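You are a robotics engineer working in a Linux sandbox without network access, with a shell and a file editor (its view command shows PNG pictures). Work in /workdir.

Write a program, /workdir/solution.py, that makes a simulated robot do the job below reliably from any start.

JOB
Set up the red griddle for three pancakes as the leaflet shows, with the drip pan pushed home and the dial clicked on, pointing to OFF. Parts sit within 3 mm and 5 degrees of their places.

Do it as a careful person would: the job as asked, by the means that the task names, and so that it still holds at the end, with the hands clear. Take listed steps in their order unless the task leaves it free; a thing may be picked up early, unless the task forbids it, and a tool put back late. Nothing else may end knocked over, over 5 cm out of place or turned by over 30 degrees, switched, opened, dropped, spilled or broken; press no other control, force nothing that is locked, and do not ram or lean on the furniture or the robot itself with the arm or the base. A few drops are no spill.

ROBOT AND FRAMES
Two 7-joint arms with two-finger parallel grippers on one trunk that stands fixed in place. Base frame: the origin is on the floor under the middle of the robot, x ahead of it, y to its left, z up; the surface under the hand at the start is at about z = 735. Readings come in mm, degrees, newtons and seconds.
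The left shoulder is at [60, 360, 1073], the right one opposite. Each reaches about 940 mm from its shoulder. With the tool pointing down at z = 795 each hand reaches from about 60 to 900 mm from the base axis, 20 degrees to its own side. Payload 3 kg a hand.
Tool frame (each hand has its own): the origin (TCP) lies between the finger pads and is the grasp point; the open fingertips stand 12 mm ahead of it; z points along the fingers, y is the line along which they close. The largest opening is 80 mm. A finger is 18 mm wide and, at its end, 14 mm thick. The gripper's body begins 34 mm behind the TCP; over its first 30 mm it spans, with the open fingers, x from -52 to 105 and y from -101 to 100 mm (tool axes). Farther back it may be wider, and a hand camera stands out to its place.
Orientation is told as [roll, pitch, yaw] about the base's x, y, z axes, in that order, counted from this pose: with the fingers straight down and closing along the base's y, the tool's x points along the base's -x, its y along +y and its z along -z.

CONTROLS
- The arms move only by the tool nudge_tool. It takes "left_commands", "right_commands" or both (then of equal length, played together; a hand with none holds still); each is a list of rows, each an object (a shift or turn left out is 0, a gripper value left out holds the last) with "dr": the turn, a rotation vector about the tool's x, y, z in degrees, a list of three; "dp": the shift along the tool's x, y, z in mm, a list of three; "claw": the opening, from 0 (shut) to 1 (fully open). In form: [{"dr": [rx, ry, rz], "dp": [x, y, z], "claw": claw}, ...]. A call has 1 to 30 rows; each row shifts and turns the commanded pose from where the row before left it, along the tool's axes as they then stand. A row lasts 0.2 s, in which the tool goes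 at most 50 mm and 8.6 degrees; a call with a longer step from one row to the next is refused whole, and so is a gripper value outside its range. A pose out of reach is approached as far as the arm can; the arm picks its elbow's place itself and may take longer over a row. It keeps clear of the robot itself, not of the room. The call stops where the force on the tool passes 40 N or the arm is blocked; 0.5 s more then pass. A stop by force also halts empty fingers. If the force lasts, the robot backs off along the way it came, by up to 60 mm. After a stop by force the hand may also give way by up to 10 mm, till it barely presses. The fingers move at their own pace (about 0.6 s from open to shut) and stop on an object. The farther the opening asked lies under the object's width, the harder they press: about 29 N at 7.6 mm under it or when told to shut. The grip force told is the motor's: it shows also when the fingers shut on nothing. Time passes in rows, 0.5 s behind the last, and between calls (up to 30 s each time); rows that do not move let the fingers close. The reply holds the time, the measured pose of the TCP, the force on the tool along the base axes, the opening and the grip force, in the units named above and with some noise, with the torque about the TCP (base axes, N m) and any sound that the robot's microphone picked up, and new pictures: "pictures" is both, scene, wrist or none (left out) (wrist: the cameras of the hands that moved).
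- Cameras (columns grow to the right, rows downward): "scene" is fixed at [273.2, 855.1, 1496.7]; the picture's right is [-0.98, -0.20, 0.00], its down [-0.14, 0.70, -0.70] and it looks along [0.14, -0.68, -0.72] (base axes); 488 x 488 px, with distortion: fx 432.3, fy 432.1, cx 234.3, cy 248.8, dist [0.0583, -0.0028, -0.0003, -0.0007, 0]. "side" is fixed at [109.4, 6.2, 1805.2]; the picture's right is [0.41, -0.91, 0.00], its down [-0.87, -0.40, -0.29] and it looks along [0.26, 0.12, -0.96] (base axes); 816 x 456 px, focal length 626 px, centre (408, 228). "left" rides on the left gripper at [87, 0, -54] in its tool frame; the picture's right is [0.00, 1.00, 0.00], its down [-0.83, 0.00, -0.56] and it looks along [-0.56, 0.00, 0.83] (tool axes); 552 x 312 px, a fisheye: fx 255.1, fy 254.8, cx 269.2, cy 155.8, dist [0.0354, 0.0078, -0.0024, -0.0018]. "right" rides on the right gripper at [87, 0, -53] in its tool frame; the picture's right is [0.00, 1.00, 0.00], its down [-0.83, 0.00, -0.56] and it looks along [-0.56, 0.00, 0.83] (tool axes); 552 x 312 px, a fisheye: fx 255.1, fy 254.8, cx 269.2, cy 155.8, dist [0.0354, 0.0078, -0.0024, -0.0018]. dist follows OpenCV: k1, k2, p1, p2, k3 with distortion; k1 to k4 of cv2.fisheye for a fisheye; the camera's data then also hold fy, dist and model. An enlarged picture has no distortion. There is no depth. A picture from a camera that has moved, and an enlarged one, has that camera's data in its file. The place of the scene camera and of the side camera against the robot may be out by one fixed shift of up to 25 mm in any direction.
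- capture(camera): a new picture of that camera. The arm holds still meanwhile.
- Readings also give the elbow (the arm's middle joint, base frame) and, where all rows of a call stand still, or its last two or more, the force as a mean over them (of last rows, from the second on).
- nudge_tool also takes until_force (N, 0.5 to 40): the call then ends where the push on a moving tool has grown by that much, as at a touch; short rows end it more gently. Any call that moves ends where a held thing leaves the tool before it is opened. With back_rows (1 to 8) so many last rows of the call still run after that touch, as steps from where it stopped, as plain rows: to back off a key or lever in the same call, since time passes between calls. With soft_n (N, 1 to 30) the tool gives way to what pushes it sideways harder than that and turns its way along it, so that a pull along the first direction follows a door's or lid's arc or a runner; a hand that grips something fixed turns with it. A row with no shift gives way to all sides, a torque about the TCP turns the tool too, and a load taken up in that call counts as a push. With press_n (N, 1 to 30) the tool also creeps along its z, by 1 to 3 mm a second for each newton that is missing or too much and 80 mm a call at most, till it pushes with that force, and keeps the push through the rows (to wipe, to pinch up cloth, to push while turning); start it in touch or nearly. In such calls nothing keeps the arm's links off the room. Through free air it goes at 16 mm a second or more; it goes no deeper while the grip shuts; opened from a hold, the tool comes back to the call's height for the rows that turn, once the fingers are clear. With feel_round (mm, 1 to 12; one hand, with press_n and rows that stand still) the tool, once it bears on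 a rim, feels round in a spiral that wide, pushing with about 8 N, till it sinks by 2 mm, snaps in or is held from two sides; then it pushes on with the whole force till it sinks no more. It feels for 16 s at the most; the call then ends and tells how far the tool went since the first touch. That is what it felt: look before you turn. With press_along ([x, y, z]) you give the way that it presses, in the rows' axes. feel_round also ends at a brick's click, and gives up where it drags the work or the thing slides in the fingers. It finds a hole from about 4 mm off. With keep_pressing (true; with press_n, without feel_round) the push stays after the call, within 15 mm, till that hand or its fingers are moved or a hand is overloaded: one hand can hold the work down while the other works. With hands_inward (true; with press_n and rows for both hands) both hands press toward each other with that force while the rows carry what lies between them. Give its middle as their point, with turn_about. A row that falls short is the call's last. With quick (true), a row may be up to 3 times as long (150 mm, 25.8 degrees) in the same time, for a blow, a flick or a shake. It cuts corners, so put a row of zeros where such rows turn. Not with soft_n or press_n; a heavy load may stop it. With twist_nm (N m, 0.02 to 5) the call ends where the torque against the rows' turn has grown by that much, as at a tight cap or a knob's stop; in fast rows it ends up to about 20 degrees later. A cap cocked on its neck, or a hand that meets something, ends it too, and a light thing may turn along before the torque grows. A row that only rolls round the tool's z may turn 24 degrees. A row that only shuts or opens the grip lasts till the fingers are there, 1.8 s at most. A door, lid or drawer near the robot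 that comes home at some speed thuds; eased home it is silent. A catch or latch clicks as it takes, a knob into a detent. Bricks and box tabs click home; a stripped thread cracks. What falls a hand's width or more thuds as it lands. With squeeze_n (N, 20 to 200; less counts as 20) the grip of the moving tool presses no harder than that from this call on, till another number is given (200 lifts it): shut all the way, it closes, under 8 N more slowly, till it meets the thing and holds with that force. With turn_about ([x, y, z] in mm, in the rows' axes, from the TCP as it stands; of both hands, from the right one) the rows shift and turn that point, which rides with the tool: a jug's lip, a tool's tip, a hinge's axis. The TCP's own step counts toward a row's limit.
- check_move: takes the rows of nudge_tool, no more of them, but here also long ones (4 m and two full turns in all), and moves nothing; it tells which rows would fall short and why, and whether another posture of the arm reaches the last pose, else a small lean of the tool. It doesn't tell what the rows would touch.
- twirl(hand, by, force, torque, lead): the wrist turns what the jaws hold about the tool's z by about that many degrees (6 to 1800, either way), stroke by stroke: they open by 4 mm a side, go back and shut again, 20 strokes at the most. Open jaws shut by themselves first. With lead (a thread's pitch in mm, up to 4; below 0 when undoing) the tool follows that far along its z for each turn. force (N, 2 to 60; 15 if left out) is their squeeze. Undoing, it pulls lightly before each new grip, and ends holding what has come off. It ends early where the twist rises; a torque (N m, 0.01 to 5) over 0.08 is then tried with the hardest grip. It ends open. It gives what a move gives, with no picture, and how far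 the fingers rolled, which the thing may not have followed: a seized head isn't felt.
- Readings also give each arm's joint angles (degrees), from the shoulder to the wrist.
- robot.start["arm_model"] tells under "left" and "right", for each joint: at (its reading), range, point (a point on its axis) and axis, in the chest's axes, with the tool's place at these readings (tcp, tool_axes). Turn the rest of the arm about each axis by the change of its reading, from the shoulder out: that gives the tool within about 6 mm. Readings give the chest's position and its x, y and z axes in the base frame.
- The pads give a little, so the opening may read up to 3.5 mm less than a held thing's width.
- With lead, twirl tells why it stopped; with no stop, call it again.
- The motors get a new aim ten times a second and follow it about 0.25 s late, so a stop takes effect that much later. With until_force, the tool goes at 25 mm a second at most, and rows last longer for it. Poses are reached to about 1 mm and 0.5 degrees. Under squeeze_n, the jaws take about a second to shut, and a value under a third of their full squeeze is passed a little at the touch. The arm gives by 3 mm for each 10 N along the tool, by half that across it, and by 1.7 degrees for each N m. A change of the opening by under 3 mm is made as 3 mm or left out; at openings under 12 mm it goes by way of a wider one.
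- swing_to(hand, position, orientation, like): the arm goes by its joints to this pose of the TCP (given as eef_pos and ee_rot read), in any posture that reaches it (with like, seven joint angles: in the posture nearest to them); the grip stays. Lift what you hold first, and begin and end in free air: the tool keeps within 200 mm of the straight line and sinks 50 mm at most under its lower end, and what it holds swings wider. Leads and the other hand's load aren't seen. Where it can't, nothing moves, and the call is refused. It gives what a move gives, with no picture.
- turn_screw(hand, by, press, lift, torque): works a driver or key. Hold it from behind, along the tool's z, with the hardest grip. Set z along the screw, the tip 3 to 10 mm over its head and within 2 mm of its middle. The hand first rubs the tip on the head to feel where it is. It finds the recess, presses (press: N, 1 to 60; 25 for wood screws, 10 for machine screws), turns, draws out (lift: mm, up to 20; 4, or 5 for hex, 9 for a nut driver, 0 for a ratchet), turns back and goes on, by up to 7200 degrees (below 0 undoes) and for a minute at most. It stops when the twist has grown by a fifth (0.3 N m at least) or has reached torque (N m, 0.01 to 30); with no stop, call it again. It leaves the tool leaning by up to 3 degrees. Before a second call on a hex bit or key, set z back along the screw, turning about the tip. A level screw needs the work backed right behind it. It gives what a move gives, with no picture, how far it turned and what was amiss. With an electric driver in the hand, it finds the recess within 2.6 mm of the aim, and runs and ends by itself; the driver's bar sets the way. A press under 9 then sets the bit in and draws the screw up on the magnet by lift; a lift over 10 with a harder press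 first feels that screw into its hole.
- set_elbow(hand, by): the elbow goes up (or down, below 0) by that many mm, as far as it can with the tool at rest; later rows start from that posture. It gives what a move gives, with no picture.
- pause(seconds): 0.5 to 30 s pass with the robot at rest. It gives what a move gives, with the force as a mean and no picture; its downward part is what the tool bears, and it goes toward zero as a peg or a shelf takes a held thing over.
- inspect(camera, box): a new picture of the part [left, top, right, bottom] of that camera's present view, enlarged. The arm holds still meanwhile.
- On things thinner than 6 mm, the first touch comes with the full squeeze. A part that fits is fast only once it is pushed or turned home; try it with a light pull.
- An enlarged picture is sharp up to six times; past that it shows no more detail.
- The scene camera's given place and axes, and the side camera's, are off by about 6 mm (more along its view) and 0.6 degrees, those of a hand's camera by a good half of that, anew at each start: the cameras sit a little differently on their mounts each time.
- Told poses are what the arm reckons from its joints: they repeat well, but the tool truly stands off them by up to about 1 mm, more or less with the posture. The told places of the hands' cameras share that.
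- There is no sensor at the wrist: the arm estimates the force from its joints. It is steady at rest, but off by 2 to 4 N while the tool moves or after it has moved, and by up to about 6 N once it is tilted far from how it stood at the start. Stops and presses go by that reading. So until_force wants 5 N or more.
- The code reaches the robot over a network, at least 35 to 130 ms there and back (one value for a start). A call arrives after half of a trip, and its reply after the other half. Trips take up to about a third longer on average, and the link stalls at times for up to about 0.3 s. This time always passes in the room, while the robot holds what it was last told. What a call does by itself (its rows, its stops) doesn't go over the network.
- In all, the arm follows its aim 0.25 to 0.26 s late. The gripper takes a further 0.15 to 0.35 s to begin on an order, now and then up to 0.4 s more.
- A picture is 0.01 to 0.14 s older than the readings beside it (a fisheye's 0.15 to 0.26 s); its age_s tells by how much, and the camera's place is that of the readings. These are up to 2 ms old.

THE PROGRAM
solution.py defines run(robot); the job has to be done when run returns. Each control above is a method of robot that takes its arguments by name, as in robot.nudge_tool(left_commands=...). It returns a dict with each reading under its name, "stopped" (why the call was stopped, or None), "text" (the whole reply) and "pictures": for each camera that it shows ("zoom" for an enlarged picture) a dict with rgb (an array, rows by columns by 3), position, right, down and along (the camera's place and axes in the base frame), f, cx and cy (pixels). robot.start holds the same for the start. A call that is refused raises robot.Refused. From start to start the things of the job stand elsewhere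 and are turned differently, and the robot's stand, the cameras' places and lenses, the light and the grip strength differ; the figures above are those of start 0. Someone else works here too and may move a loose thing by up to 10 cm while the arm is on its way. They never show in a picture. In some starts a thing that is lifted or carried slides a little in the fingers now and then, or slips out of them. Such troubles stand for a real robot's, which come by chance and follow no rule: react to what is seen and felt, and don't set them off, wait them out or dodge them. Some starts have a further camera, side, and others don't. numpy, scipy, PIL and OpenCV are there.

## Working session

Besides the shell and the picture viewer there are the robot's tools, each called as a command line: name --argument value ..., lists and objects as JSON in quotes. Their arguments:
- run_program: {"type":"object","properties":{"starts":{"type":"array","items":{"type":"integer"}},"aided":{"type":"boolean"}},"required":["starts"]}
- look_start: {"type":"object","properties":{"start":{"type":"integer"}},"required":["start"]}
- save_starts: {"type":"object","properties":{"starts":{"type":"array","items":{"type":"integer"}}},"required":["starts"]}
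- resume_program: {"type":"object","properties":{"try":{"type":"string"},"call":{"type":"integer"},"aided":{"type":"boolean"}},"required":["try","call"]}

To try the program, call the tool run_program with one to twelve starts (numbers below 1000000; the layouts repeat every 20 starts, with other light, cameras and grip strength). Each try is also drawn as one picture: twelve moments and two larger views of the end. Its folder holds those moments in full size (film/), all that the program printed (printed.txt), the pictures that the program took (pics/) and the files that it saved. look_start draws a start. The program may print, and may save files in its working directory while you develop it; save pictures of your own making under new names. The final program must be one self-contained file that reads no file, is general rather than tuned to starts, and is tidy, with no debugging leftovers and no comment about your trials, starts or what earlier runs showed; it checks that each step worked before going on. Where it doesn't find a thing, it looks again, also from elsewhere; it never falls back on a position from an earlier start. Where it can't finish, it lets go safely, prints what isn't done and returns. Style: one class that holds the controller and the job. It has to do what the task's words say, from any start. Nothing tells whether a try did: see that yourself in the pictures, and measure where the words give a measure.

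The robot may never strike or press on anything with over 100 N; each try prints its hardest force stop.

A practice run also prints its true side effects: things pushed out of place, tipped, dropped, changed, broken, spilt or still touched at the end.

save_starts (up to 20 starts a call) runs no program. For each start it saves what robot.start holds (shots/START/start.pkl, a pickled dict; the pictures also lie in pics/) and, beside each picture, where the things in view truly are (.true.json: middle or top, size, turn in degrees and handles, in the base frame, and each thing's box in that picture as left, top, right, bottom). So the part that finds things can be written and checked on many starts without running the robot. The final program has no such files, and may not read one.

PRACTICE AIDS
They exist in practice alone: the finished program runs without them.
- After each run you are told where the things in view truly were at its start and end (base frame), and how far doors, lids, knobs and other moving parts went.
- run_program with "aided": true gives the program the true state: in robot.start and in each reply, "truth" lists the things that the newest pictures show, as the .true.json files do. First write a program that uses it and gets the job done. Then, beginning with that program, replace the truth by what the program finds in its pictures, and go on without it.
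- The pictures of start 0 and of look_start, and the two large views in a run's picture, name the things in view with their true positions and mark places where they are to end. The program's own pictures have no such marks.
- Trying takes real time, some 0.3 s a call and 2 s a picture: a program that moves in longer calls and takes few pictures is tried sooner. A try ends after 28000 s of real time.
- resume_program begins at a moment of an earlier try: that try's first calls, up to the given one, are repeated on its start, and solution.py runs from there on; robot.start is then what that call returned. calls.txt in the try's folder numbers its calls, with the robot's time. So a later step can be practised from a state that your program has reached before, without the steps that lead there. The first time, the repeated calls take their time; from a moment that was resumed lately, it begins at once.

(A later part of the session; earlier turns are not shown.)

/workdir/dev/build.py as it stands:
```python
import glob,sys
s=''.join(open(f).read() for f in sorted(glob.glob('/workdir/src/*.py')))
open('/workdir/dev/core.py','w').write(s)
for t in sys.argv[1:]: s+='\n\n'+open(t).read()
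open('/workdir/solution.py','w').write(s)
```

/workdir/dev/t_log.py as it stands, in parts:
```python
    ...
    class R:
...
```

```bash
cd /workdir && cat src/50_plan.py src/60_handle.py
```

```text
    # ------------------------------------------------------------------ planning

    def besides(self, part):
        return [item for item in self.things if item is not part]

    def clouds(self, part=None, near=None):
        """The surfaces of all things but one, or of those that a hand at the pose near could meet."""
        clouds = [surface(item) for item in self.besides(part)]
        return [cloud for cloud in clouds if near is None or length(cloud[:, :2] - near[:2, 3]).min() < 260]

    def clearance(self, hand, pose, clouds):
        """The least gap, up to 30 mm, that the hand at a pose and what it holds leave to the things and the boards."""
        part = self.held[hand]
        solids = [(pose, gripper(self.width(hand) if part else OPENING))]
        if part:
            solids.append((pose @ part.in_hand, SHAPES[part.kind].bounds))
        cloud = np.vstack([np.zeros((1, 3)), *clouds])
        return min(min(gap(at, boxes, cloud), lowest(at, boxes).min() - TABLE - BOARD) for at, boxes in solids)

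    def travel(self, hand, goal, opening=None):
        """Goes up, across and down to a pose, no higher than it takes to clear all; tells whether it got there."""
        start, part = self.tool(hand), self.held[hand]
        stops = [start, goal]
        if length((goal - start)[:2, 3]) > 15 or angle_between(start, goal) > 10:
            clouds, low = self.clouds(part), min(start[2, 3], goal[2, 3], TABLE + 380)
            for level in np.arange(low if part else max(low, TABLE + 200), TABLE + 390, 10):
                stops = self.crossing(hand, start, goal, level) + [goal]
                poses = self.trace(hand, stops[:-1], 20)
                if all(self.clearance(hand, pose, clouds) >= (14 if part else 25) for pose in poses):
                    break
        rise, rest = self.rows(hand, [start, stops[0]], 20 if part else 45), self.rows(hand, stops, 30 if part else 45)
        if opening is not None:
            rest[0]["claw"] = opening / OPENING
        self.nudge(hand, rise + rest + [{}, {}])
        return self.reached(hand, goal)

    def awkwardness(self, hand, pose, opening, clouds):
        """The cost of a pose of the hand, NEVER or more if it can't be taken. It comes from the arm's strain, tight
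        gaps, a turned arm, reaching into the table's far corners, where other work stands, and having failed there."""
        strain = self.strain(hand, pose)
        if strain > 1.5:
            return NEVER * strain
        boxes = gripper(opening)
        gaps = np.array([gap(pose, boxes, cloud) for cloud in clouds] + [lowest(pose, boxes[:5]).min() - TABLE - BOARD])
        ends = carry(inverse(self.griddle.pose) @ pose, [(0, -100, -34), (0, 100, -34), (105, 0, -38), (0, 0, -260)])
        overreach = ((abs(ends[:, 0]) + ends[:, 1] - 560) * (ends[:, 2] < 230)).max()
        failures = sum(max(0.0, 1 - angle_between(at, pose) / 35) for who, at in self.barred
                       if who == hand and length((at - pose)[:3, 3]) < 50)
        tight = (np.maximum(14 - gaps, 0) ** 2).sum() / 50 + NEVER * (gaps.min() < 1)
        turned = abs(self.wrist_yaw(hand, pose)) / 300 + abs(self.bearing(hand, pose)) / 150
        return 5 * strain ** 2 + 8 * (strain > 1) + tight + turned + max(0.0, overreach) / 40 + 15 * failures

    def holds(self, part, pose):
        """The costs of holding a part at a pose, by hand, grip and spin."""
        model, clouds = SHAPES[part.kind], self.clouds(part, pose)
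        return np.array([[[self.awkwardness(hand, pose @ spin @ way.pose, way.opening, clouds) + way.cost / 2
                           for spin in model.spins] for way in model.grips] for hand in HANDS])

    def route(self, kind, place):
        """The poses through which a part goes to a place."""
        return [self.griddle.pose @ shift(*stop) @ place for stop in (*WAYS[kind].route, (0, 0, 0))]

    def free_spots(self, part, origin, rest=None):
        """Poses in which a part could be set down, at a spot or where it came from; upright, or tilted as rest."""
        cloud, model = np.vstack(self.clouds(part)), SHAPES[part.kind]
        bases = [self.griddle.pose @ shift(*spot) for spot in SPOTS]
        bases.append(shift(z=TABLE - origin[2, 3]) @ levelled(origin))
        yaws = range(0, 360, 45 if model.keyed or rest is not None else 360)
        spots = [base @ turn(z=yaw) @ (np.eye(4) if rest is None else rest) for base in bases for yaw in yaws]
        room = [gap(spot, model.bounds, cloud) for spot in spots]
        return [spot for spot, free in zip(spots, room) if free >= min(20, max(room))]

    def plan(self, part, place):
        """The cheapest hand and grip that take a part to its place, or else to a spot from which it can get there."""
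        model, route = SHAPES[part.kind], self.route(part.kind, place)
        if lean(part.pose) > UPSET:
            return self.plan_turn(part)
        pick, put = self.holds(part, part.pose), np.max([self.holds(part, pose) for pose in route], 0)
        put[HANDS.index("left")] += 25 * WAYS[part.kind].braced
        put += 40 * any(item.place is None and gap(route[-1], model.bounds, surface(item)) < 2
                        for item in self.besides(part))
        options = [(put, 0.0, None)]
        if (pick.min(2) + put.min(2)).min() > pick.min() + put.min() + 3 and not self.engaged(part, place):
            for spot in self.free_spots(part, part.pose):
                between = self.holds(part, spot)
                options.append((between, (between.min(2) + put.min(2)).min() + 3, spot))
        costs = pick.min(2) + np.array([end.min(2) + extra for end, extra, _ in options])
        option, hand, way = np.unravel_index(costs.argmin(), costs.shape)
        if costs.min() >= NEVER and not self.engaged(part, place):
            return self.plan_turn(part)
        end, _, spot = options[option]
        spun = model.spins[end[hand, way].argmin()]
        return plan_of(costs.min(), part, HANDS[hand], model.grips[way], model.spins[pick[hand, way].argmin()],
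                       *((place @ spun, None) if spot is None else (None, spot @ spun)))

    def plan_turn(self, part):
        """The cheapest hand and slanted grip by which a part that has fallen over is set down more upright."""
        model, plans = SHAPES[part.kind], [plan_of(NEVER, part)]
        clouds, floor = self.clouds(part), surface(part)[:, 2].min()
        for way in model.turning:
            picks = [(spin, part.pose @ spin @ way.pose) for spin in model.symmetries]
            picks = [(spin, pose) for spin, pose in picks if lean(pose @ DOWN) < 65 and abs(pose[2, 1]) < 0.3
                     and lowest(pose, gripper(way.opening)).min() > floor + 1]
            rest = landing(part.kind, inverse(way.pose), way.opening)
            if not picks or lean(rest) > max(UPSET, lean(part.pose) - 30):
                continue
            spots = self.free_spots(part, shift(*centre(part)), rest)
            for hand in HANDS:
                pick = [self.awkwardness(hand, pose, way.opening, clouds) + (lean(pose @ DOWN) / 45) ** 2
                        for _, pose in picks]
                if min(pick) < NEVER:
                    put = [self.awkwardness(hand, spot @ way.pose, way.opening, clouds) for spot in spots]
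                    plans.append(plan_of(min(pick) + min(put) + (lean(rest) / 25) ** 2 + 4, part, hand, way,
                                         picks[np.argmin(pick)][0], spot=spots[np.argmin(put)]))
        return min(plans, key=lambda plan: plan.cost)

    def can_do(self, plan):
        """Whether the arm can follow a plan, if need be from a fresh posture. Bars the pose at which it can't."""
        hand, part = plan.hand, plan.part
        ends = [plan.spot] if plan.place is None else self.route(part.kind, plan.place)
        pick, put = ([raised(poses[0] @ plan.grip.pose, TABLE + 200)] + [pose @ plan.grip.pose for pose in poses]
                     for poses in ([part.pose @ plan.spin], ends))
        self.use(hand)
        if not self.twisted(hand) and self.can_follow(hand, pick, put):
            return True
        self.swing(hand, pick[0])
        if self.can_follow(hand, pick, put):
            return True
        self.barred.append((hand, put[-1] if self.can_follow(hand, pick) else pick[-1]))
        return False

    # ------------------------------------------------------------------ handling

    def holding(self, hand):
        """Whether nothing has left the fingers and, if told to shut, they are as far apart as the part is wide."""
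        part, width = self.held[hand], self.width(hand)
        return not part.lost and (part.grip.shut > 0 or (width > 1.0 and abs(width - part.grip.width) < 5))

    def seen_held(self, hand):
        return self.holding(hand) and self.measure_held(hand, self.look_at(hand, self.held[hand]))

    def carry_to(self, hand, *poses, **options):
        self.move(hand, *(pose @ inverse(self.held[hand].in_hand) for pose in poses), **options)

    def bear_down(self, hand, force, rows, **options):
        down = -UP @ self.tool(hand)[:3, :3]
        self.nudge(hand, [{} for _ in range(rows)], press_n=force, press_along=down.tolist(), **options)

    def approach(self, plan):
        """Looks at a part twice on the way down to it, or for it if it is gone; tells whether it lies as planned."""
        hand, part, way = plan.hand, plan.part, plan.grip
        part.pose = planned = part.pose @ plan.spin
        for back, margin, doubt in ((100, 40, 2.5), (0, 10, 1.5)):
            if not self.travel(hand, hover(part, way, 16) @ shift(z=-back), way.opening):
                if back and not self.stopped:
                    continue
                self.barred.append((hand, planned @ way.pose))
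                return False
            if not self.confirm(part, [self.look_at(hand, part, margin)], doubt):
                self.ghosts.append(thing(part.kind, part.pose))
                self.look_for(hand, part)
                return False
            if length((part.pose - planned)[:3, 3]) > 14 or angle_between(part.pose, planned) > 12:
                return False
        return self.awkwardness(hand, part.pose @ way.pose, way.opening, self.clouds(part)) < NEVER

    def seize(self, hand, part, way):
        """Goes down by feel and grips; tells whether the part is then in the fingers."""
        goal = part.pose @ way.pose
        self.move(hand, hover(part, way, 8), goal, step=5, until_force=8)
        self.held[hand], part.grip, part.in_hand, part.lost = part, way, inverse(self.tool(hand)) @ part.pose, False
        if self.miss(hand, goal)[0] < 4:
            self.set_opening(hand, way.shut)
            if self.holding(hand):
                return True
        self.barred.append((hand, goal))
        self.release(hand)
        return False

    def release(self, hand):
        """Opens the fingers and rises clear of the part."""
        part, self.held[hand] = self.held[hand], None
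        self.set_opening(hand, part.grip.opening)
        self.move(hand, shift(z=55) @ self.tool(hand), step=20, rest=2)
        self.unbrace()

    def brace(self, hand):
        """Holds the griddle down with shut fingers, so that the pan can't push it away; tells whether it does."""
        tip = self.griddle.pose @ BRACES[hand] @ shift(z=-12)
        if not self.bracing and not self.can_follow(hand, [raised(tip, TABLE + 250), tip]):
            self.swing(hand, tip)
        self.bracing = hand
        for _ in range(2):
            if not self.presses(hand) and self.travel(hand, shift(z=30) @ tip, 0):
                self.move(hand, tip, step=4, until_force=6)
                self.bear_down(hand, 26, 10, keep_pressing=True)
        return self.presses(hand)

    def presses(self, hand):
        return self.reading[hand + "_contact_force"][2] > 15

    def unbrace(self):
        if self.bracing:
            self.move(self.bracing, shift(z=30) @ self.tool(self.bracing), step=10)
            self.park(self.bracing)
            self.bracing = None

    def offset(self, part, place):
        """How far a part is from a place: across its way in, short along that, and in angle."""
        error = inverse(place) @ inverse(self.griddle.pose) @ part.pose
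        way, ahead = place[:3, :3] @ error[:3, 3], WAYS[part.kind].ahead
        angle = length(rotvec(error)) if SHAPES[part.kind].keyed else lean(error)
        return length(np.cross(way, ahead)), -way @ ahead, angle

    def is_at(self, part, place, slack=1.0):
        across, short, angle = np.divide(self.offset(part, place), slack)
        return across < 3.8 and -5 < short < 2.4 and angle < 4.4

    def is_home(self, part, place):
        return self.is_at(part, place) and (part.pushed or not WAYS[part.kind].presses)

    def engaged(self, part, place):
        """Whether a part has entered its place, so that it can only go on or straight back."""
        across, short, _ = self.offset(part, place)
        return across < 6 and -15 < short < WAYS[part.kind].mouth and lean(part.pose) < 8

    def line_up(self, hand, place):
        """Carries the held part to the start of its way in and measures it and its place.
        Returns the place as it was measured, or None if something is amiss."""
        part = self.held[hand]
        way, part.pushed = WAYS[part.kind], False
        if not self.travel(hand, self.route(part.kind, place)[0] @ inverse(part.in_hand)):
            if self.holding(hand):
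                self.barred.append((hand, self.griddle.pose @ place @ inverse(part.in_hand)))
            return None
        close, wide = self.look_at(hand, part), self.picture(hand)
        if not (self.holding(hand) and self.measure_held(hand, close) and self.measure_griddle([wide])):
            return None
        goal = self.griddle.pose @ place @ inverse(part.in_hand)
        cost = self.awkwardness(hand, goal, part.grip.opening, self.clouds(part))
        if cost >= NEVER or lean(part.grip.pose @ part.in_hand) > way.askew:
            return None
        return self.play(way.base, place, [close, wide]) @ place if way.base else place

    def push_in(self, hand, place):
        """Goes the last of the way by feel; tells whether the part got to its place."""
        part = self.held[hand]
        way, self.heard = WAYS[part.kind], ""
        aim = self.griddle.pose @ shift(*way.ahead * way.past) @ place
        self.carry_to(hand, aim, step=2.5, rest=2, until_force=way.touch)
        if way.feel and self.offset(part, place)[1] > way.mouth and self.holding(hand):
            self.bear_down(hand, 8, 2, feel_round=way.feel)
        part.pushed = self.click_on(hand, place) if way.presses else self.seen_held(hand) and self.is_at(part, place)
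        return part.pushed

    def griddle_stays(self, hand):
        """Whether a new picture shows the griddle where it was; if it shows it elsewhere, that is noted."""
        before = self.griddle.pose
        stays = self.measure_griddle([self.picture(hand)]) and length((self.griddle.pose - before)[:3, 3]) < 4
        if stays:
            self.set_griddle(before)
        return stays

    def slide_in(self, hand, place):
        """Pushes the held pan along its slot in strokes, as long as the griddle stays and is held down. Then takes the
        load off, or draws the pan back if it has caught at the mouth. Tells whether it got to the end."""
        part, way, ahead = self.held[hand], WAYS["pan"], self.griddle.pose[:3, 1]
        short = self.offset(part, place)[1]
        for _ in range(7):
            self.move(hand, shift(*ahead * min(short + way.past, 50)) @ self.tool(hand), step=2.5, rest=2,
                      until_force=way.touch, soft_n=8)
            going = not self.stopped and self.presses(other(hand))
            going &= short < 30 or self.griddle_stays(other(hand))
            short = self.offset(part, place)[1]
            if short < 0.5 or not (going and self.holding(hand) and self.engaged(part, place)):
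                break
        part.pushed = self.holding(hand) and self.engaged(part, place) and short < 50
        give = min(ahead @ self.reading[hand + "_contact_force"], 0) / 3 if part.pushed else min(short - 95, 0)
        self.move(hand, shift(*ahead * give) @ self.tool(hand), step=5, rest=2, until_force=way.touch)
        return part.pushed and short < 1.5

    def click_on(self, hand, place):
        """Presses the held part home once it is seen to have entered its place and to be square, for it can't be
        turned afterwards. Tells whether it was heard to snap."""
        part, yaw = self.held[hand], heading(self.griddle.pose @ place)
        for _ in range(3):
            if "snap" in self.heard or not (self.seen_held(hand) and self.engaged(part, place)):
                break
            square = abs(wrap(heading(part.pose) - yaw)) < 2 and lean(part.pose) < 4
            self.carry_to(hand, shift(*part.pose[:3, 3]) @ turn(z=yaw), rest=2)
            for force in WAYS[part.kind].presses:
                if square and "snap" not in self.heard:
                    self.move(hand, shift(z=-18) @ self.tool(hand), step=2.5, until_force=force)
            if square:
                break
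        return "snap" in self.heard

    def put(self, hand, place):
        """Brings the held part into its place, in up to three tries; tells whether it is there.
        One that resists a light pull is left where it is."""
        part, seat = self.held[hand], place
        way = WAYS[part.kind]
        for attempt in range(3):
            entered = self.engaged(part, place)
            if not entered:
                seat = self.line_up(hand, place)
                if seat is None:
                    return False
                seat = shift(*self.rng.normal(0, 0.6 * attempt, 3) * (abs(way.ahead) < 0.5)) @ seat
            if way.braced and not self.brace(other(hand)):
                self.barred.append((hand, self.griddle.pose @ place @ inverse(part.in_hand)))
                return False
            if not entered:
                self.carry_to(hand, *self.route(part.kind, seat)[:-1], step=15, rest=2)
            if way.braced:
                return self.holding(hand) and self.slide_in(hand, seat)
            if self.holding(hand) and self.push_in(hand, seat):
                return True
            if self.holding(hand) and not part.pushed and (attempt or way.presses or not self.engaged(part, place)):
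                self.carry_to(hand, self.route(part.kind, seat)[-2], step=3, until_force=9)
                part.pushed = bool(self.stopped) and self.engaged(part, place)
            if part.pushed or not self.holding(hand):
                break
        return False

    def put_aside(self, hand, origin, spot=None):
        """Lowers the held part by feel at a spot or, without one or failing that, at the easiest that is free."""
        part = self.held[hand]
        for attempt in range(4):
            if attempt or spot is None:
                clouds = self.clouds(part)
                spots = [free @ spin for free in self.free_spots(part, origin) for spin in SHAPES[part.kind].spins]
                costs = [self.awkwardness(hand, at @ inverse(part.in_hand), part.grip.opening, clouds) for at in spots]
                spot = spots[np.argmin(costs)]
            if self.travel(hand, shift(z=25) @ spot @ inverse(part.in_hand)) or not self.holding(hand):
                break
            self.barred.append((hand, spot @ inverse(part.in_hand)))
        if self.holding(hand):
            part.pushed = False
            self.seen_held(hand)
            self.carry_to(hand, shift(z=16) @ spot, step=8, until_force=10)
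            self.move(hand, shift(z=TABLE - 1 - surface(part)[:, 2].min()) @ self.tool(hand), step=3, until_force=6)

    def deliver(self, plan):
        """Takes the held part where it was planned to go, or else aside, lets go and sees where it is."""
        hand, part, origin = plan.hand, plan.part, plan.part.pose
        placed = plan.place is not None and self.put(hand, plan.place)
        if self.holding(hand) and not placed and not (plan.place is not None and self.engaged(part, plan.place)):
            self.unbrace()
            self.put_aside(hand, origin, plan.spot)
        stands = self.holding(hand) and lean(part.pose) < 8
        self.release(hand)
        if part.pushed and WAYS[part.kind].braced:
            self.measure_griddle([self.picture(hand)])
        if not (stands and self.confirm(part, [self.look_at(hand, part, 10)], 1.0)):
            self.look_for(hand, part)
        if plan.place is not None and not placed:
            self.review()

    # ------------------------------------------------------------------ the job

    def steps_left(self):
        return [(kind, place) for kind, place in STEPS if not any(item.place is place for item in self.things)]

    def advance(self, kind, place):
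        """Ticks a step off if a part is seen in its place; else has one go at it."""
        loose = [item for item in self.things if item.kind == kind and item.place is None]
        for part in loose:
            if self.is_home(part, place):
                part.pose, part.place, self.barred = self.griddle.pose @ place, place, []
                return
            if part.pushed and WAYS[kind].presses and self.engaged(part, place):
                raise RuntimeError(f"the {kind} has snapped on askew")
        plan = min((self.plan(part, place) for part in loose), key=lambda plan: plan.cost, default=None)
        if plan is None or plan.cost >= NEVER:
            self.things = [item for item in self.things if item.kind != kind or item.place is not None or item.pushed]
            self.search_table()
        elif self.can_do(plan) and self.approach(plan) and not self.is_home(plan.part, place):
            if self.seize(plan.hand, plan.part, plan.grip):
                self.deliver(plan)

    def work(self):
        self.survey()
        tries = [0] * (len(STEPS) + 1)
        while steps := self.steps_left():
            tries[len(steps)] += 1
            if tries[len(steps)] > 18:
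                raise RuntimeError(f"the {steps[0][0]} could not be put in its place")
            self.advance(*steps[0])
            if not self.steps_left():
                self.review()

    def run(self):
        try:
            self.work()
            print("The griddle is set up.")
        except (RuntimeError, ValueError, self.robot.Refused) as trouble:
            print(f"Stopped: {trouble}. Not in place: {', '.join(kind for kind, _ in self.steps_left())}.")
        self.unbrace()
        for hand in HANDS:
            if self.held[hand]:
                self.put_aside(hand, self.griddle.pose @ shift(*SPOTS[0]))
                self.release(hand)
            self.park(hand)
```

```bash
cd /workdir && python3 dev/build.py src_tail.py && python3 -c "
import ast,sys
s=open('solution.py').read()
ast.parse(s)
print(len(s.splitlines()), max(len(l) for l in s.splitlines()), repr(s[-60:]))
import solution; print(solution.run)
" && grep -n "open(\|pickle\|print(\|truth\|start0\|trial" solution.py; (python3 -m pyflakes solution.py 2>&1 || true) | head; md5sum solution.py; cp solution.py dev/final_a.py; tail -c 400 solution.py
```

```text
1577 120 'lf.park(hand)\n\n\ndef run(robot):\n    GriddleJob(robot).run()\n'
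<function run at 0x7eff751ca8e0>
1565:            print("The griddle is set up.")
1567:            print(f"Stopped: {trouble}. Not in place: {', '.join(kind for kind, _ in self.steps_left())}.")
python3.13: No module named pyflakes
b066aacc411f6f2d6ef829746a18a0f1  solution.py
obot.Refused) as trouble:
            print(f"Stopped: {trouble}. Not in place: {', '.join(kind for kind, _ in self.steps_left())}.")
        self.unbrace()
        for hand in HANDS:
            if self.held[hand]:
                self.put_aside(hand, self.griddle.pose @ shift(*SPOTS[0]))
                self.release(hand)
            self.park(hand)


def run(robot):
    GriddleJob(robot).run()
```

run_program --starts '[66,67,68,69,70,71]' --aided false

```text
start 66: the program ran to its end; ended at 518 s after 280 calls; force stops 0; side effects: none; picture: runs/030_start66/film.png
truly, at the start (base frame, mm): red griddle middle [491.0, 170.0, 765.0], turned -88.0 degrees; griddle plate middle [502.0, 569.0, 758.0], turned 178.0 degrees; pancake ring middle [325.0, 354.0, 762.0], turned 79.0 degrees; paper collar middle [358.0, -130.0, 769.0], turned -157.0 degrees; steam cover middle [316.0, -278.0, 786.0], turned 102.0 degrees; pancake ring middle [449.0, 427.0, 763.0], turned 20.0 degrees; paper collar middle [472.0, -134.0, 769.0], turned -176.0 degrees; steam cover middle [449.0, -222.0, 788.0], turned -90.0 degrees; pancake ring middle [562.0, 390.0, 763.0], turned -62.0 degrees; paper collar middle [606.0, -96.0, 769.0], turned -62.0 degrees; steam cover middle [587.0, -203.0, 788.0], turned -113.0 degrees; drip pan middle [331.0, -15.0, 754.0], turned -160.0 degrees; heat dial middle [410.0, -32.0, 752.0], turned -83.0 degrees; leaflet middle [744.0, 243.0, 868.0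], turned -88.0 degrees; white prep board middle [449.0, -136.0, 739.0], turned -90.0 degrees; beater whisk middle [685.0, -361.0, 819.0], turned -90.0 degrees
truly, at the end (base frame, mm): red griddle middle [491.0, 170.0, 765.0], turned -88.0 degrees; griddle plate middle [522.0, 170.0, 796.0], turned -88.0 degrees; pancake ring middle [515.0, 256.0, 806.0], turned 128.0 degrees; paper collar middle [518.0, 170.0, 812.0], turned 161.0 degrees; steam cover middle [520.0, 84.0, 831.0], turned 105.0 degrees; pancake ring middle [518.0, 170.0, 806.0], turned -8.0 degrees; paper collar middle [521.0, 83.0, 812.0], turned 96.0 degrees; steam cover middle [514.0, 255.0, 831.0], turned -88.0 degrees; pancake ring middle [520.0, 84.0, 806.0], turned -90.0 degrees; paper collar middle [515.0, 255.0, 812.0], turned -58.0 degrees; steam cover middle [518.0, 170.0, 831.0], turned -112.0 degrees; drip pan middle [422.0, 238.0, 756.0], turned -88.0 degrees; heat dial middle [435.0, 69.0, 792.0], turned -88.0 degrees; brass pinion middle [553.0, -711.0, 743.0], turned -90.0 degrees; brass pinion middle [553.0, -655.0, 743.0], turned -90.0 degrees; pump collar middle [560.0, 764.0, 744.0], turned -90.0 degrees
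The griddle is set up.

start 67: the program ran to its end; ended at 466 s after 281 calls; force stops 0; side effects: none; picture: runs/030_start67/film.png
truly, at the start (base frame, mm): red griddle middle [504.0, 282.0, 765.0], turned -95.0 degrees; griddle plate middle [489.0, 676.0, 758.0], turned 0.0 degrees; pancake ring middle [332.0, 475.0, 763.0], turned 113.0 degrees; paper collar middle [337.0, -29.0, 769.0], turned -90.0 degrees; steam cover middle [333.0, -129.0, 788.0], turned -90.0 degrees; pancake ring middle [448.0, 557.0, 763.0], turned -93.0 degrees; paper collar middle [445.0, -32.0, 769.0], turned -90.0 degrees; steam cover middle [445.0, -129.0, 788.0], turned -90.0 degrees; pancake ring middle [591.0, 550.0, 763.0], turned 5.0 degrees; paper collar middle [553.0, -29.0, 769.0], turned -90.0 degrees; steam cover middle [568.0, -189.0, 786.0], turned 26.0 degrees; drip pan middle [388.0, 53.0, 754.0], turned -90.0 degrees; heat dial middle [321.0, 151.0, 744.0], turned 70.0 degrees; beater whisk middle [685.0, -261.0, 819.0], turned -90.0 degrees; whisk rack middle [685.0, -295.0, 800.0], turned -90.0 degrees; beater whisk middle [685.0, -329.0, 819.0], turned -90.0 degrees
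truly, at the end (base frame, mm): red griddle middle [504.0, 282.0, 765.0], turned -95.0 degrees; griddle plate middle [534.0, 280.0, 796.0], turned -95.0 degrees; pancake ring middle [537.0, 366.0, 806.0], turned 138.0 degrees; paper collar middle [522.0, 195.0, 812.0], turned -50.0 degrees; steam cover middle [530.0, 280.0, 831.0], turned -95.0 degrees; pancake ring middle [529.0, 280.0, 806.0], turned -68.0 degrees; paper collar middle [530.0, 279.0, 812.0], turned -51.0 degrees; steam cover middle [536.0, 365.0, 831.0], turned -95.0 degrees; pancake ring middle [522.0, 194.0, 806.0], turned 0.0 degrees; paper collar middle [537.0, 366.0, 812.0], turned -94.0 degrees; steam cover middle [522.0, 195.0, 831.0], turned 66.0 degrees; drip pan middle [444.0, 358.0, 756.0], turned -95.0 degrees; heat dial middle [437.0, 188.0, 792.0], turned -95.0 degrees; thumb nut middle [553.0, -672.0, 743.0], turned -90.0 degrees; thumb nut middle [553.0, -734.0, 743.0], turned -90.0 degrees; red drive gear middle [537.0, -825.0, 767.0], turned -90.0 degrees
The griddle is set up.

start 68: the program ran to its end; ended at 491 s after 285 calls; force stops 0; side effects: none; picture: runs/030_start68/film.png
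truly, at the start (base frame, mm): red griddle middle [508.0, 224.0, 765.0], turned -90.0 degrees; griddle plate middle [445.0, 655.0, 758.0], turned -94.0 degrees; pancake ring middle [341.0, 389.0, 760.0], turned 114.0 degrees; paper collar middle [321.0, -57.0, 769.0], turned -127.0 degrees; steam cover middle [333.0, -179.0, 788.0], turned -90.0 degrees; pancake ring middle [467.0, 441.0, 763.0], turned 43.0 degrees; paper collar middle [529.0, 18.0, 769.0], turned -96.0 degrees; steam cover middle [439.0, -162.0, 788.0], turned 12.0 degrees; pancake ring middle [579.0, 517.0, 763.0], turned -12.0 degrees; paper collar middle [553.0, -79.0, 769.0], turned -90.0 degrees; steam cover middle [557.0, -179.0, 788.0], turned -90.0 degrees; drip pan middle [325.0, 109.0, 746.0], turned -34.0 degrees; heat dial middle [442.0, -8.0, 752.0], turned 174.0 degrees; beater whisk middle [685.0, -311.0, 819.0], turned -90.0 degrees; white prep board middle [445.0, -93.0, 739.0], turned -90.0 degrees; whisk rack middle [685.0, -345.0, 800.0], turned -90.0 degrees
truly, at the end (base frame, mm): red griddle middle [508.0, 224.0, 765.0], turned -90.0 degrees; griddle plate middle [539.0, 224.0, 796.0], turned -90.0 degrees; pancake ring middle [533.0, 310.0, 806.0], turned 159.0 degrees; paper collar middle [533.0, 137.0, 812.0], turned -144.0 degrees; steam cover middle [534.0, 138.0, 831.0], turned -98.0 degrees; pancake ring middle [533.0, 224.0, 806.0], turned -32.0 degrees; paper collar middle [534.0, 224.0, 812.0], turned -51.0 degrees; steam cover middle [533.0, 310.0, 831.0], turned 12.0 degrees; pancake ring middle [533.0, 137.0, 806.0], turned -8.0 degrees; paper collar middle [533.0, 309.0, 812.0], turned -85.0 degrees; steam cover middle [533.0, 224.0, 831.0], turned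 -90.0 degrees; drip pan middle [442.0, 295.0, 755.0], turned -90.0 degrees; heat dial middle [449.0, 124.0, 792.0], turned -91.0 degrees; thumb nut middle [553.0, -722.0, 743.0], turned -90.0 degrees; brass pinion middle [553.0, -661.0, 743.0], turned -90.0 degrees; thumb nut middle [553.0, -784.0, 743.0], turned -90.0 degrees
The griddle is set up.

start 69: the program ran to its end; ended at 506 s after 281 calls; force stops 0; side effects: none; picture: runs/030_start69/film.png
truly, at the start (base frame, mm): red griddle middle [529.0, 163.0, 765.0], turned -90.0 degrees; griddle plate middle [430.0, 583.0, 758.0], turned -3.0 degrees; pancake ring middle [364.0, 297.0, 755.0], turned 39.0 degrees; paper collar middle [363.0, -119.0, 769.0], turned -27.0 degrees; steam cover middle [314.0, -234.0, 788.0], turned -68.0 degrees; pancake ring middle [467.0, 454.0, 763.0], turned 92.0 degrees; paper collar middle [443.0, -130.0, 769.0], turned -91.0 degrees; steam cover middle [441.0, -227.0, 788.0], turned -91.0 degrees; pancake ring middle [550.0, 425.0, 763.0], turned -90.0 degrees; paper collar middle [620.0, -124.0, 767.0], turned -23.0 degrees; steam cover middle [570.0, -239.0, 788.0], turned 44.0 degrees; drip pan middle [325.0, 51.0, 746.0], turned -157.0 degrees; heat dial middle [404.0, -49.0, 752.0], turned -102.0 degrees; beater whisk middle [685.0, -361.0, 819.0], turned -90.0 degrees; beater whisk middle [685.0, -429.0, 819.0], turned -90.0 degrees; whisk rack middle [685.0, -395.0, 800.0], turned -90.0 degrees
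truly, at the end (base frame, mm): red griddle middle [529.0, 163.0, 765.0], turned -90.0 degrees; griddle plate middle [559.0, 162.0, 796.0], turned -90.0 degrees; pancake ring middle [554.0, 248.0, 806.0], turned 83.0 degrees; paper collar middle [554.0, 77.0, 812.0], turned -26.0 degrees; steam cover middle [555.0, 77.0, 831.0], turned -68.0 degrees; pancake ring middle [554.0, 162.0, 806.0], turned 122.0 degrees; paper collar middle [554.0, 249.0, 812.0], turned -93.0 degrees; steam cover middle [553.0, 248.0, 831.0], turned -91.0 degrees; pancake ring middle [554.0, 77.0, 806.0], turned -90.0 degrees; paper collar middle [554.0, 163.0, 812.0], turned 22.0 degrees; steam cover middle [555.0, 163.0, 831.0], turned 44.0 degrees; drip pan middle [462.0, 233.0, 756.0], turned -90.0 degrees; heat dial middle [470.0, 63.0, 792.0], turned -90.0 degrees; brass pinion middle [553.0, -711.0, 743.0], turned -90.0 degrees; brass pinion middle [553.0, -655.0, 743.0], turned -90.0 degrees; pump collar middle [560.0, 764.0, 744.0], turned -90.0 degrees
The griddle is set up.

start 70: the program ran to its end; ended at 513 s after 284 calls; force stops 0; side effects: none; picture: runs/030_start70/film.png
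truly, at the start (base frame, mm): red griddle middle [587.0, 123.0, 765.0], turned -95.0 degrees; griddle plate middle [553.0, 555.0, 758.0], turned -164.0 degrees; pancake ring middle [423.0, 321.0, 763.0], turned 133.0 degrees; paper collar middle [532.0, -101.0, 769.0], turned 78.0 degrees; steam cover middle [398.0, -308.0, 786.0], turned 18.0 degrees; pancake ring middle [545.0, 371.0, 763.0], turned -90.0 degrees; paper collar middle [551.0, -176.0, 769.0], turned -90.0 degrees; steam cover middle [551.0, -273.0, 788.0], turned -90.0 degrees; pancake ring middle [648.0, 340.0, 763.0], turned 94.0 degrees; paper collar middle [697.0, -157.0, 769.0], turned -32.0 degrees; steam cover middle [653.0, -330.0, 786.0], turned 83.0 degrees; drip pan middle [432.0, -83.0, 754.0], turned -180.0 degrees; heat dial middle [621.0, -91.0, 752.0], turned -65.0 degrees; white prep board middle [551.0, -187.0, 739.0], turned -90.0 degrees; leaflet middle [850.0, 255.0, 868.0], turned -92.0 degrees; white prep board middle [545.0, 443.0, 739.0], turned -90.0 degrees
truly, at the end (base frame, mm): red griddle middle [589.0, 123.0, 765.0], turned -95.0 degrees; griddle plate middle [619.0, 120.0, 796.0], turned -96.0 degrees; pancake ring middle [623.0, 206.0, 806.0], turned 172.0 degrees; paper collar middle [622.0, 206.0, 812.0], turned 75.0 degrees; steam cover middle [621.0, 206.0, 831.0], turned 13.0 degrees; pancake ring middle [605.0, 34.0, 806.0], turned -95.0 degrees; paper collar middle [605.0, 34.0, 812.0], turned -51.0 degrees; steam cover middle [614.0, 121.0, 831.0], turned -95.0 degrees; pancake ring middle [614.0, 120.0, 806.0], turned 74.0 degrees; paper collar middle [615.0, 120.0, 812.0], turned 8.0 degrees; steam cover middle [606.0, 34.0, 831.0], turned 123.0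 degrees; drip pan middle [529.0, 199.0, 756.0], turned -95.0 degrees; heat dial middle [521.0, 29.0, 792.0], turned -94.0 degrees; beater jar middle [685.0, -595.0, 791.0], turned -90.0 degrees; pump collar middle [660.0, 714.0, 744.0], turned -90.0 degrees; brass pinion middle [653.0, -705.0, 743.0], turned -90.0 degrees
The griddle is set up.

start 71: the program ran to its end; ended at 517 s after 277 calls; force stops 0; side effects: none; picture: runs/030_start71/film.png
truly, at the start (base frame, mm): red griddle middle [500.0, 175.0, 765.0], turned -90.0 degrees; griddle plate middle [489.0, 595.0, 758.0], turned -167.0 degrees; pancake ring middle [352.0, 369.0, 763.0], turned -69.0 degrees; paper collar middle [337.0, -129.0, 769.0], turned -90.0 degrees; steam cover middle [305.0, -234.0, 788.0], turned 172.0 degrees; pancake ring middle [445.0, 421.0, 763.0], turned -90.0 degrees; paper collar middle [495.0, -154.0, 769.0], turned -52.0 degrees; steam cover middle [432.0, -263.0, 788.0], turned -160.0 degrees; pancake ring middle [555.0, 440.0, 763.0], turned 13.0 degrees; paper collar middle [592.0, -58.0, 769.0], turned -5.0 degrees; steam cover middle [600.0, -190.0, 788.0], turned 26.0 degrees; drip pan middle [388.0, -47.0, 754.0], turned -90.0 degrees; heat dial middle [525.0, -24.0, 752.0], turned 71.0 degrees; beater whisk middle [685.0, -361.0, 819.0], turned -90.0 degrees; whisk rack middle [685.0, -395.0, 800.0], turned -90.0 degrees; beater whisk middle [685.0, -429.0, 819.0], turned -90.0 degrees
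truly, at the end (base frame, mm): red griddle middle [500.0, 175.0, 765.0], turned -90.0 degrees; griddle plate middle [531.0, 175.0, 796.0], turned -90.0 degrees; pancake ring middle [527.0, 261.0, 806.0], turned -24.0 degrees; paper collar middle [526.0, 88.0, 812.0], turned -110.0 degrees; steam cover middle [526.0, 89.0, 831.0], turned 170.0 degrees; pancake ring middle [525.0, 175.0, 806.0], turned -45.0 degrees; paper collar middle [526.0, 175.0, 812.0], turned -97.0 degrees; steam cover middle [526.0, 260.0, 831.0], turned -161.0 degrees; pancake ring middle [525.0, 88.0, 806.0], turned 10.0 degrees; paper collar middle [527.0, 262.0, 812.0], turned -6.0 degrees; steam cover middle [527.0, 174.0, 831.0], turned 35.0 degrees; drip pan middle [433.0, 245.0, 755.0], turned -90.0 degrees; heat dial middle [442.0, 75.0, 792.0], turned -90.0 degrees; brass pinion middle [553.0, -711.0, 743.0], turned -90.0 degrees; pump collar middle [560.0, 764.0, 744.0], turned -90.0 degrees; brass pinion middle [553.0, -655.0, 743.0], turned -90.0 degrees
The griddle is set up.
```

```bash
cd /workdir; ls runs/030_start66 | head -20; ls runs/030_start66/film; head -5 runs/030_start66/calls.txt | cut -c1-250; for s in 66 67 68 69 70 71; do echo $s $(grep -c . runs/030_start$s/calls.txt) $(grep -ci "left the tool" runs/030_start$s/calls.txt); done
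```

```text
calls.txt
film
film.png
pics
printed.txt
solution.py
00_0s.png
01_26s.png
02_45s.png
03_85s.png
04_113s.png
05_148s.png
06_179s.png
07_228s.png
08_285s.png
09_362s.png
10_433s.png
11_518s.png
1 3.9 s nudge_tool
2 6.1 s nudge_tool
3 6.2 s inspect
4 12.1 s nudge_tool
5 12.2 s inspect
66 280 0
67 281 0
68 285 0
69 281 0
70 284 0
71 277 0
```

View /workdir/runs/030_start66/film.png

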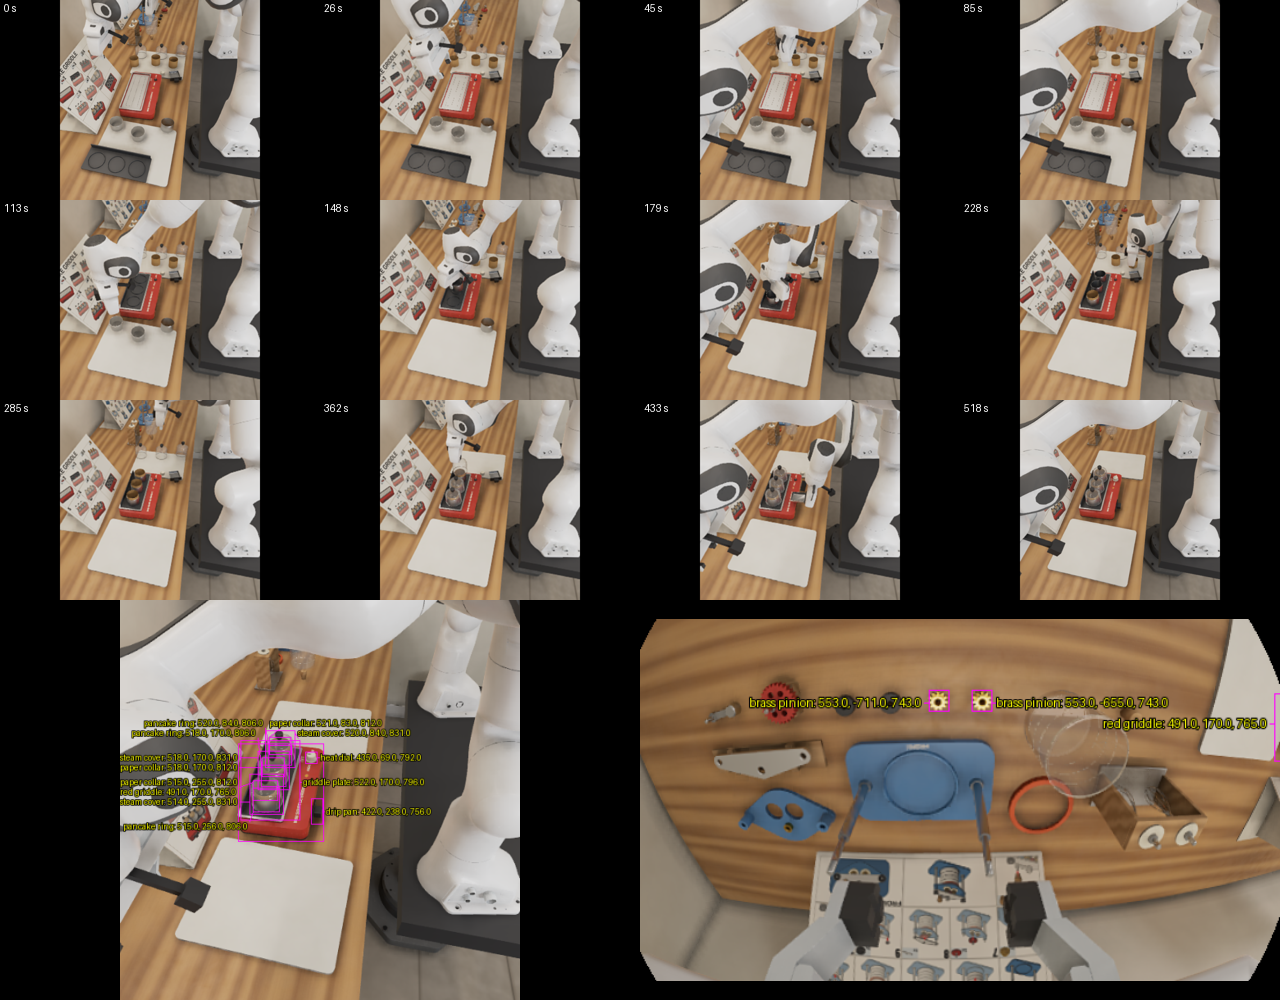

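```bash
cd /workdir && cat > dev/endchk.py <<'E'
import numpy as np,sys
# rows: start; griddle x y yaw; plate x y z yaw; 3 rings xyz; 3 collars; 3 covers; pan x y z yaw; dial x y z yaw
for row in open('dev/ends.txt'):
    if not row.strip(): continue
    s,g,pl,r,c,v,pan,d=[np.array(p.split(),float) for p in row.split(';')]
    a=np.radians(g[2]); R=np.array([[np.cos(a),np.sin(a)],[-np.sin(a),np.cos(a)]])
    loc=lambda p:(np.reshape(p,(-1,len(p) if len(p)==4 else 3))[:,:2]-g[:2])@R.T
    seat=lambda p:max(min(np.hypot(*(q-(x,26))) for x in(-86,0,86)) for q in loc(p))
    print(int(s[0]),'plate %.1f %+.0f°'%(np.hypot(*(loc(pl)[0]-(0,31))),pl[3]-g[2]),'rings %.1f collars %.1f covers %.1f'%(seat(r),seat(c),seat(v)),
      'pan',np.round(loc(pan)[0]-(-70,-66.3),1),'%+.0f°'%(pan[3]-g[2]),'dial %.1f %+.0f°'%(np.hypot(*(loc(d)[0]-(99.7,-58))),d[3]-g[2]),
      'z',pl[2],set(r[2::3].tolist()),set(c[2::3].tolist()),set(v[2::3].tolist()),pan[2],d[2])
E
cat > dev/ends.txt <<'E'
66;491 170 -88;522 170 796 -88;515 256 806 518 170 806 520 84 806;518 170 812 521 83 812 515 255 812;520 84 831 514 255 831 518 170 831;422 238 756 -88;435 69 792 -88
67;504 282 -95;534 280 796 -95;537 366 806 529 280 806 522 194 806;522 195 812 530 279 812 537 366 812;530 280 831 536 365 831 522 195 831;444 358 756 -95;437 188 792 -95
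68;508 224 -90;539 224 796 -90;533 310 806 533 224 806 533 137 806;533 137 812 534 224 812 533 309 812;534 138 831 533 310 831 533 224 831;442 295 755 -90;449 124 792 -91
69;529 163 -90;559 162 796 -90;554 248 806 554 162 806 554 77 806;554 77 812 554 249 812 554 163 812;555 77 831 553 248 831 555 163 831;462 233 756 -90;470 63 792 -90
70;589 123 -95;619 120 796 -96;623 206 806 605 34 806 614 120 806;622 206 812 605 34 812 615 120 812;621 206 831 614 121 831 606 34 831;529 199 756 -95;521 29 792 -94
71;500 175 -90;531 175 796 -90;527 261 806 525 175 806 525 88 806;526 88 812 526 175 812 527 262 812;526 89 831 526 260 831 527 174 831;433 245 755 -90;442 75 792 -90
E
python3 dev/endchk.py
```

```text
66 plate 1.1 +0° rings 1.4 collars 2.2 covers 1.9 pan [-0.4 -0.3] +0° dial 1.7 +0° z 796.0 {806.0} {812.0} {831.0} 756.0 792.0
67 plate 1.1 +0° rings 0.9 collars 1.0 covers 1.5 pan [-0.5 -0.1] +0° dial 0.6 +0° z 796.0 {806.0} {812.0} {831.0} 756.0 792.0
68 plate 0.0 +0° rings 1.4 collars 1.4 covers 1.0 pan [-1.   0.3] +0° dial 1.0 -1° z 796.0 {806.0} {812.0} {831.0} 755.0 792.0
69 plate 1.4 +0° rings 1.4 collars 1.0 covers 2.2 pan [ 0.  -0.7] +0° dial 1.0 +0° z 796.0 {806.0} {812.0} {831.0} 756.0 792.0
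70 plate 0.9 -1° rings 2.6 collars 2.6 covers 1.8 pan [-0.5 -0.1] +0° dial 1.6 +1° z 796.0 {806.0} {812.0} {831.0} 756.0 792.0
71 plate 0.0 +0° rings 1.4 collars 1.4 covers 1.4 pan [ 0.  -0.7] +0° dial 0.3 +0° z 796.0 {806.0} {812.0} {831.0} 755.0 792.0
```

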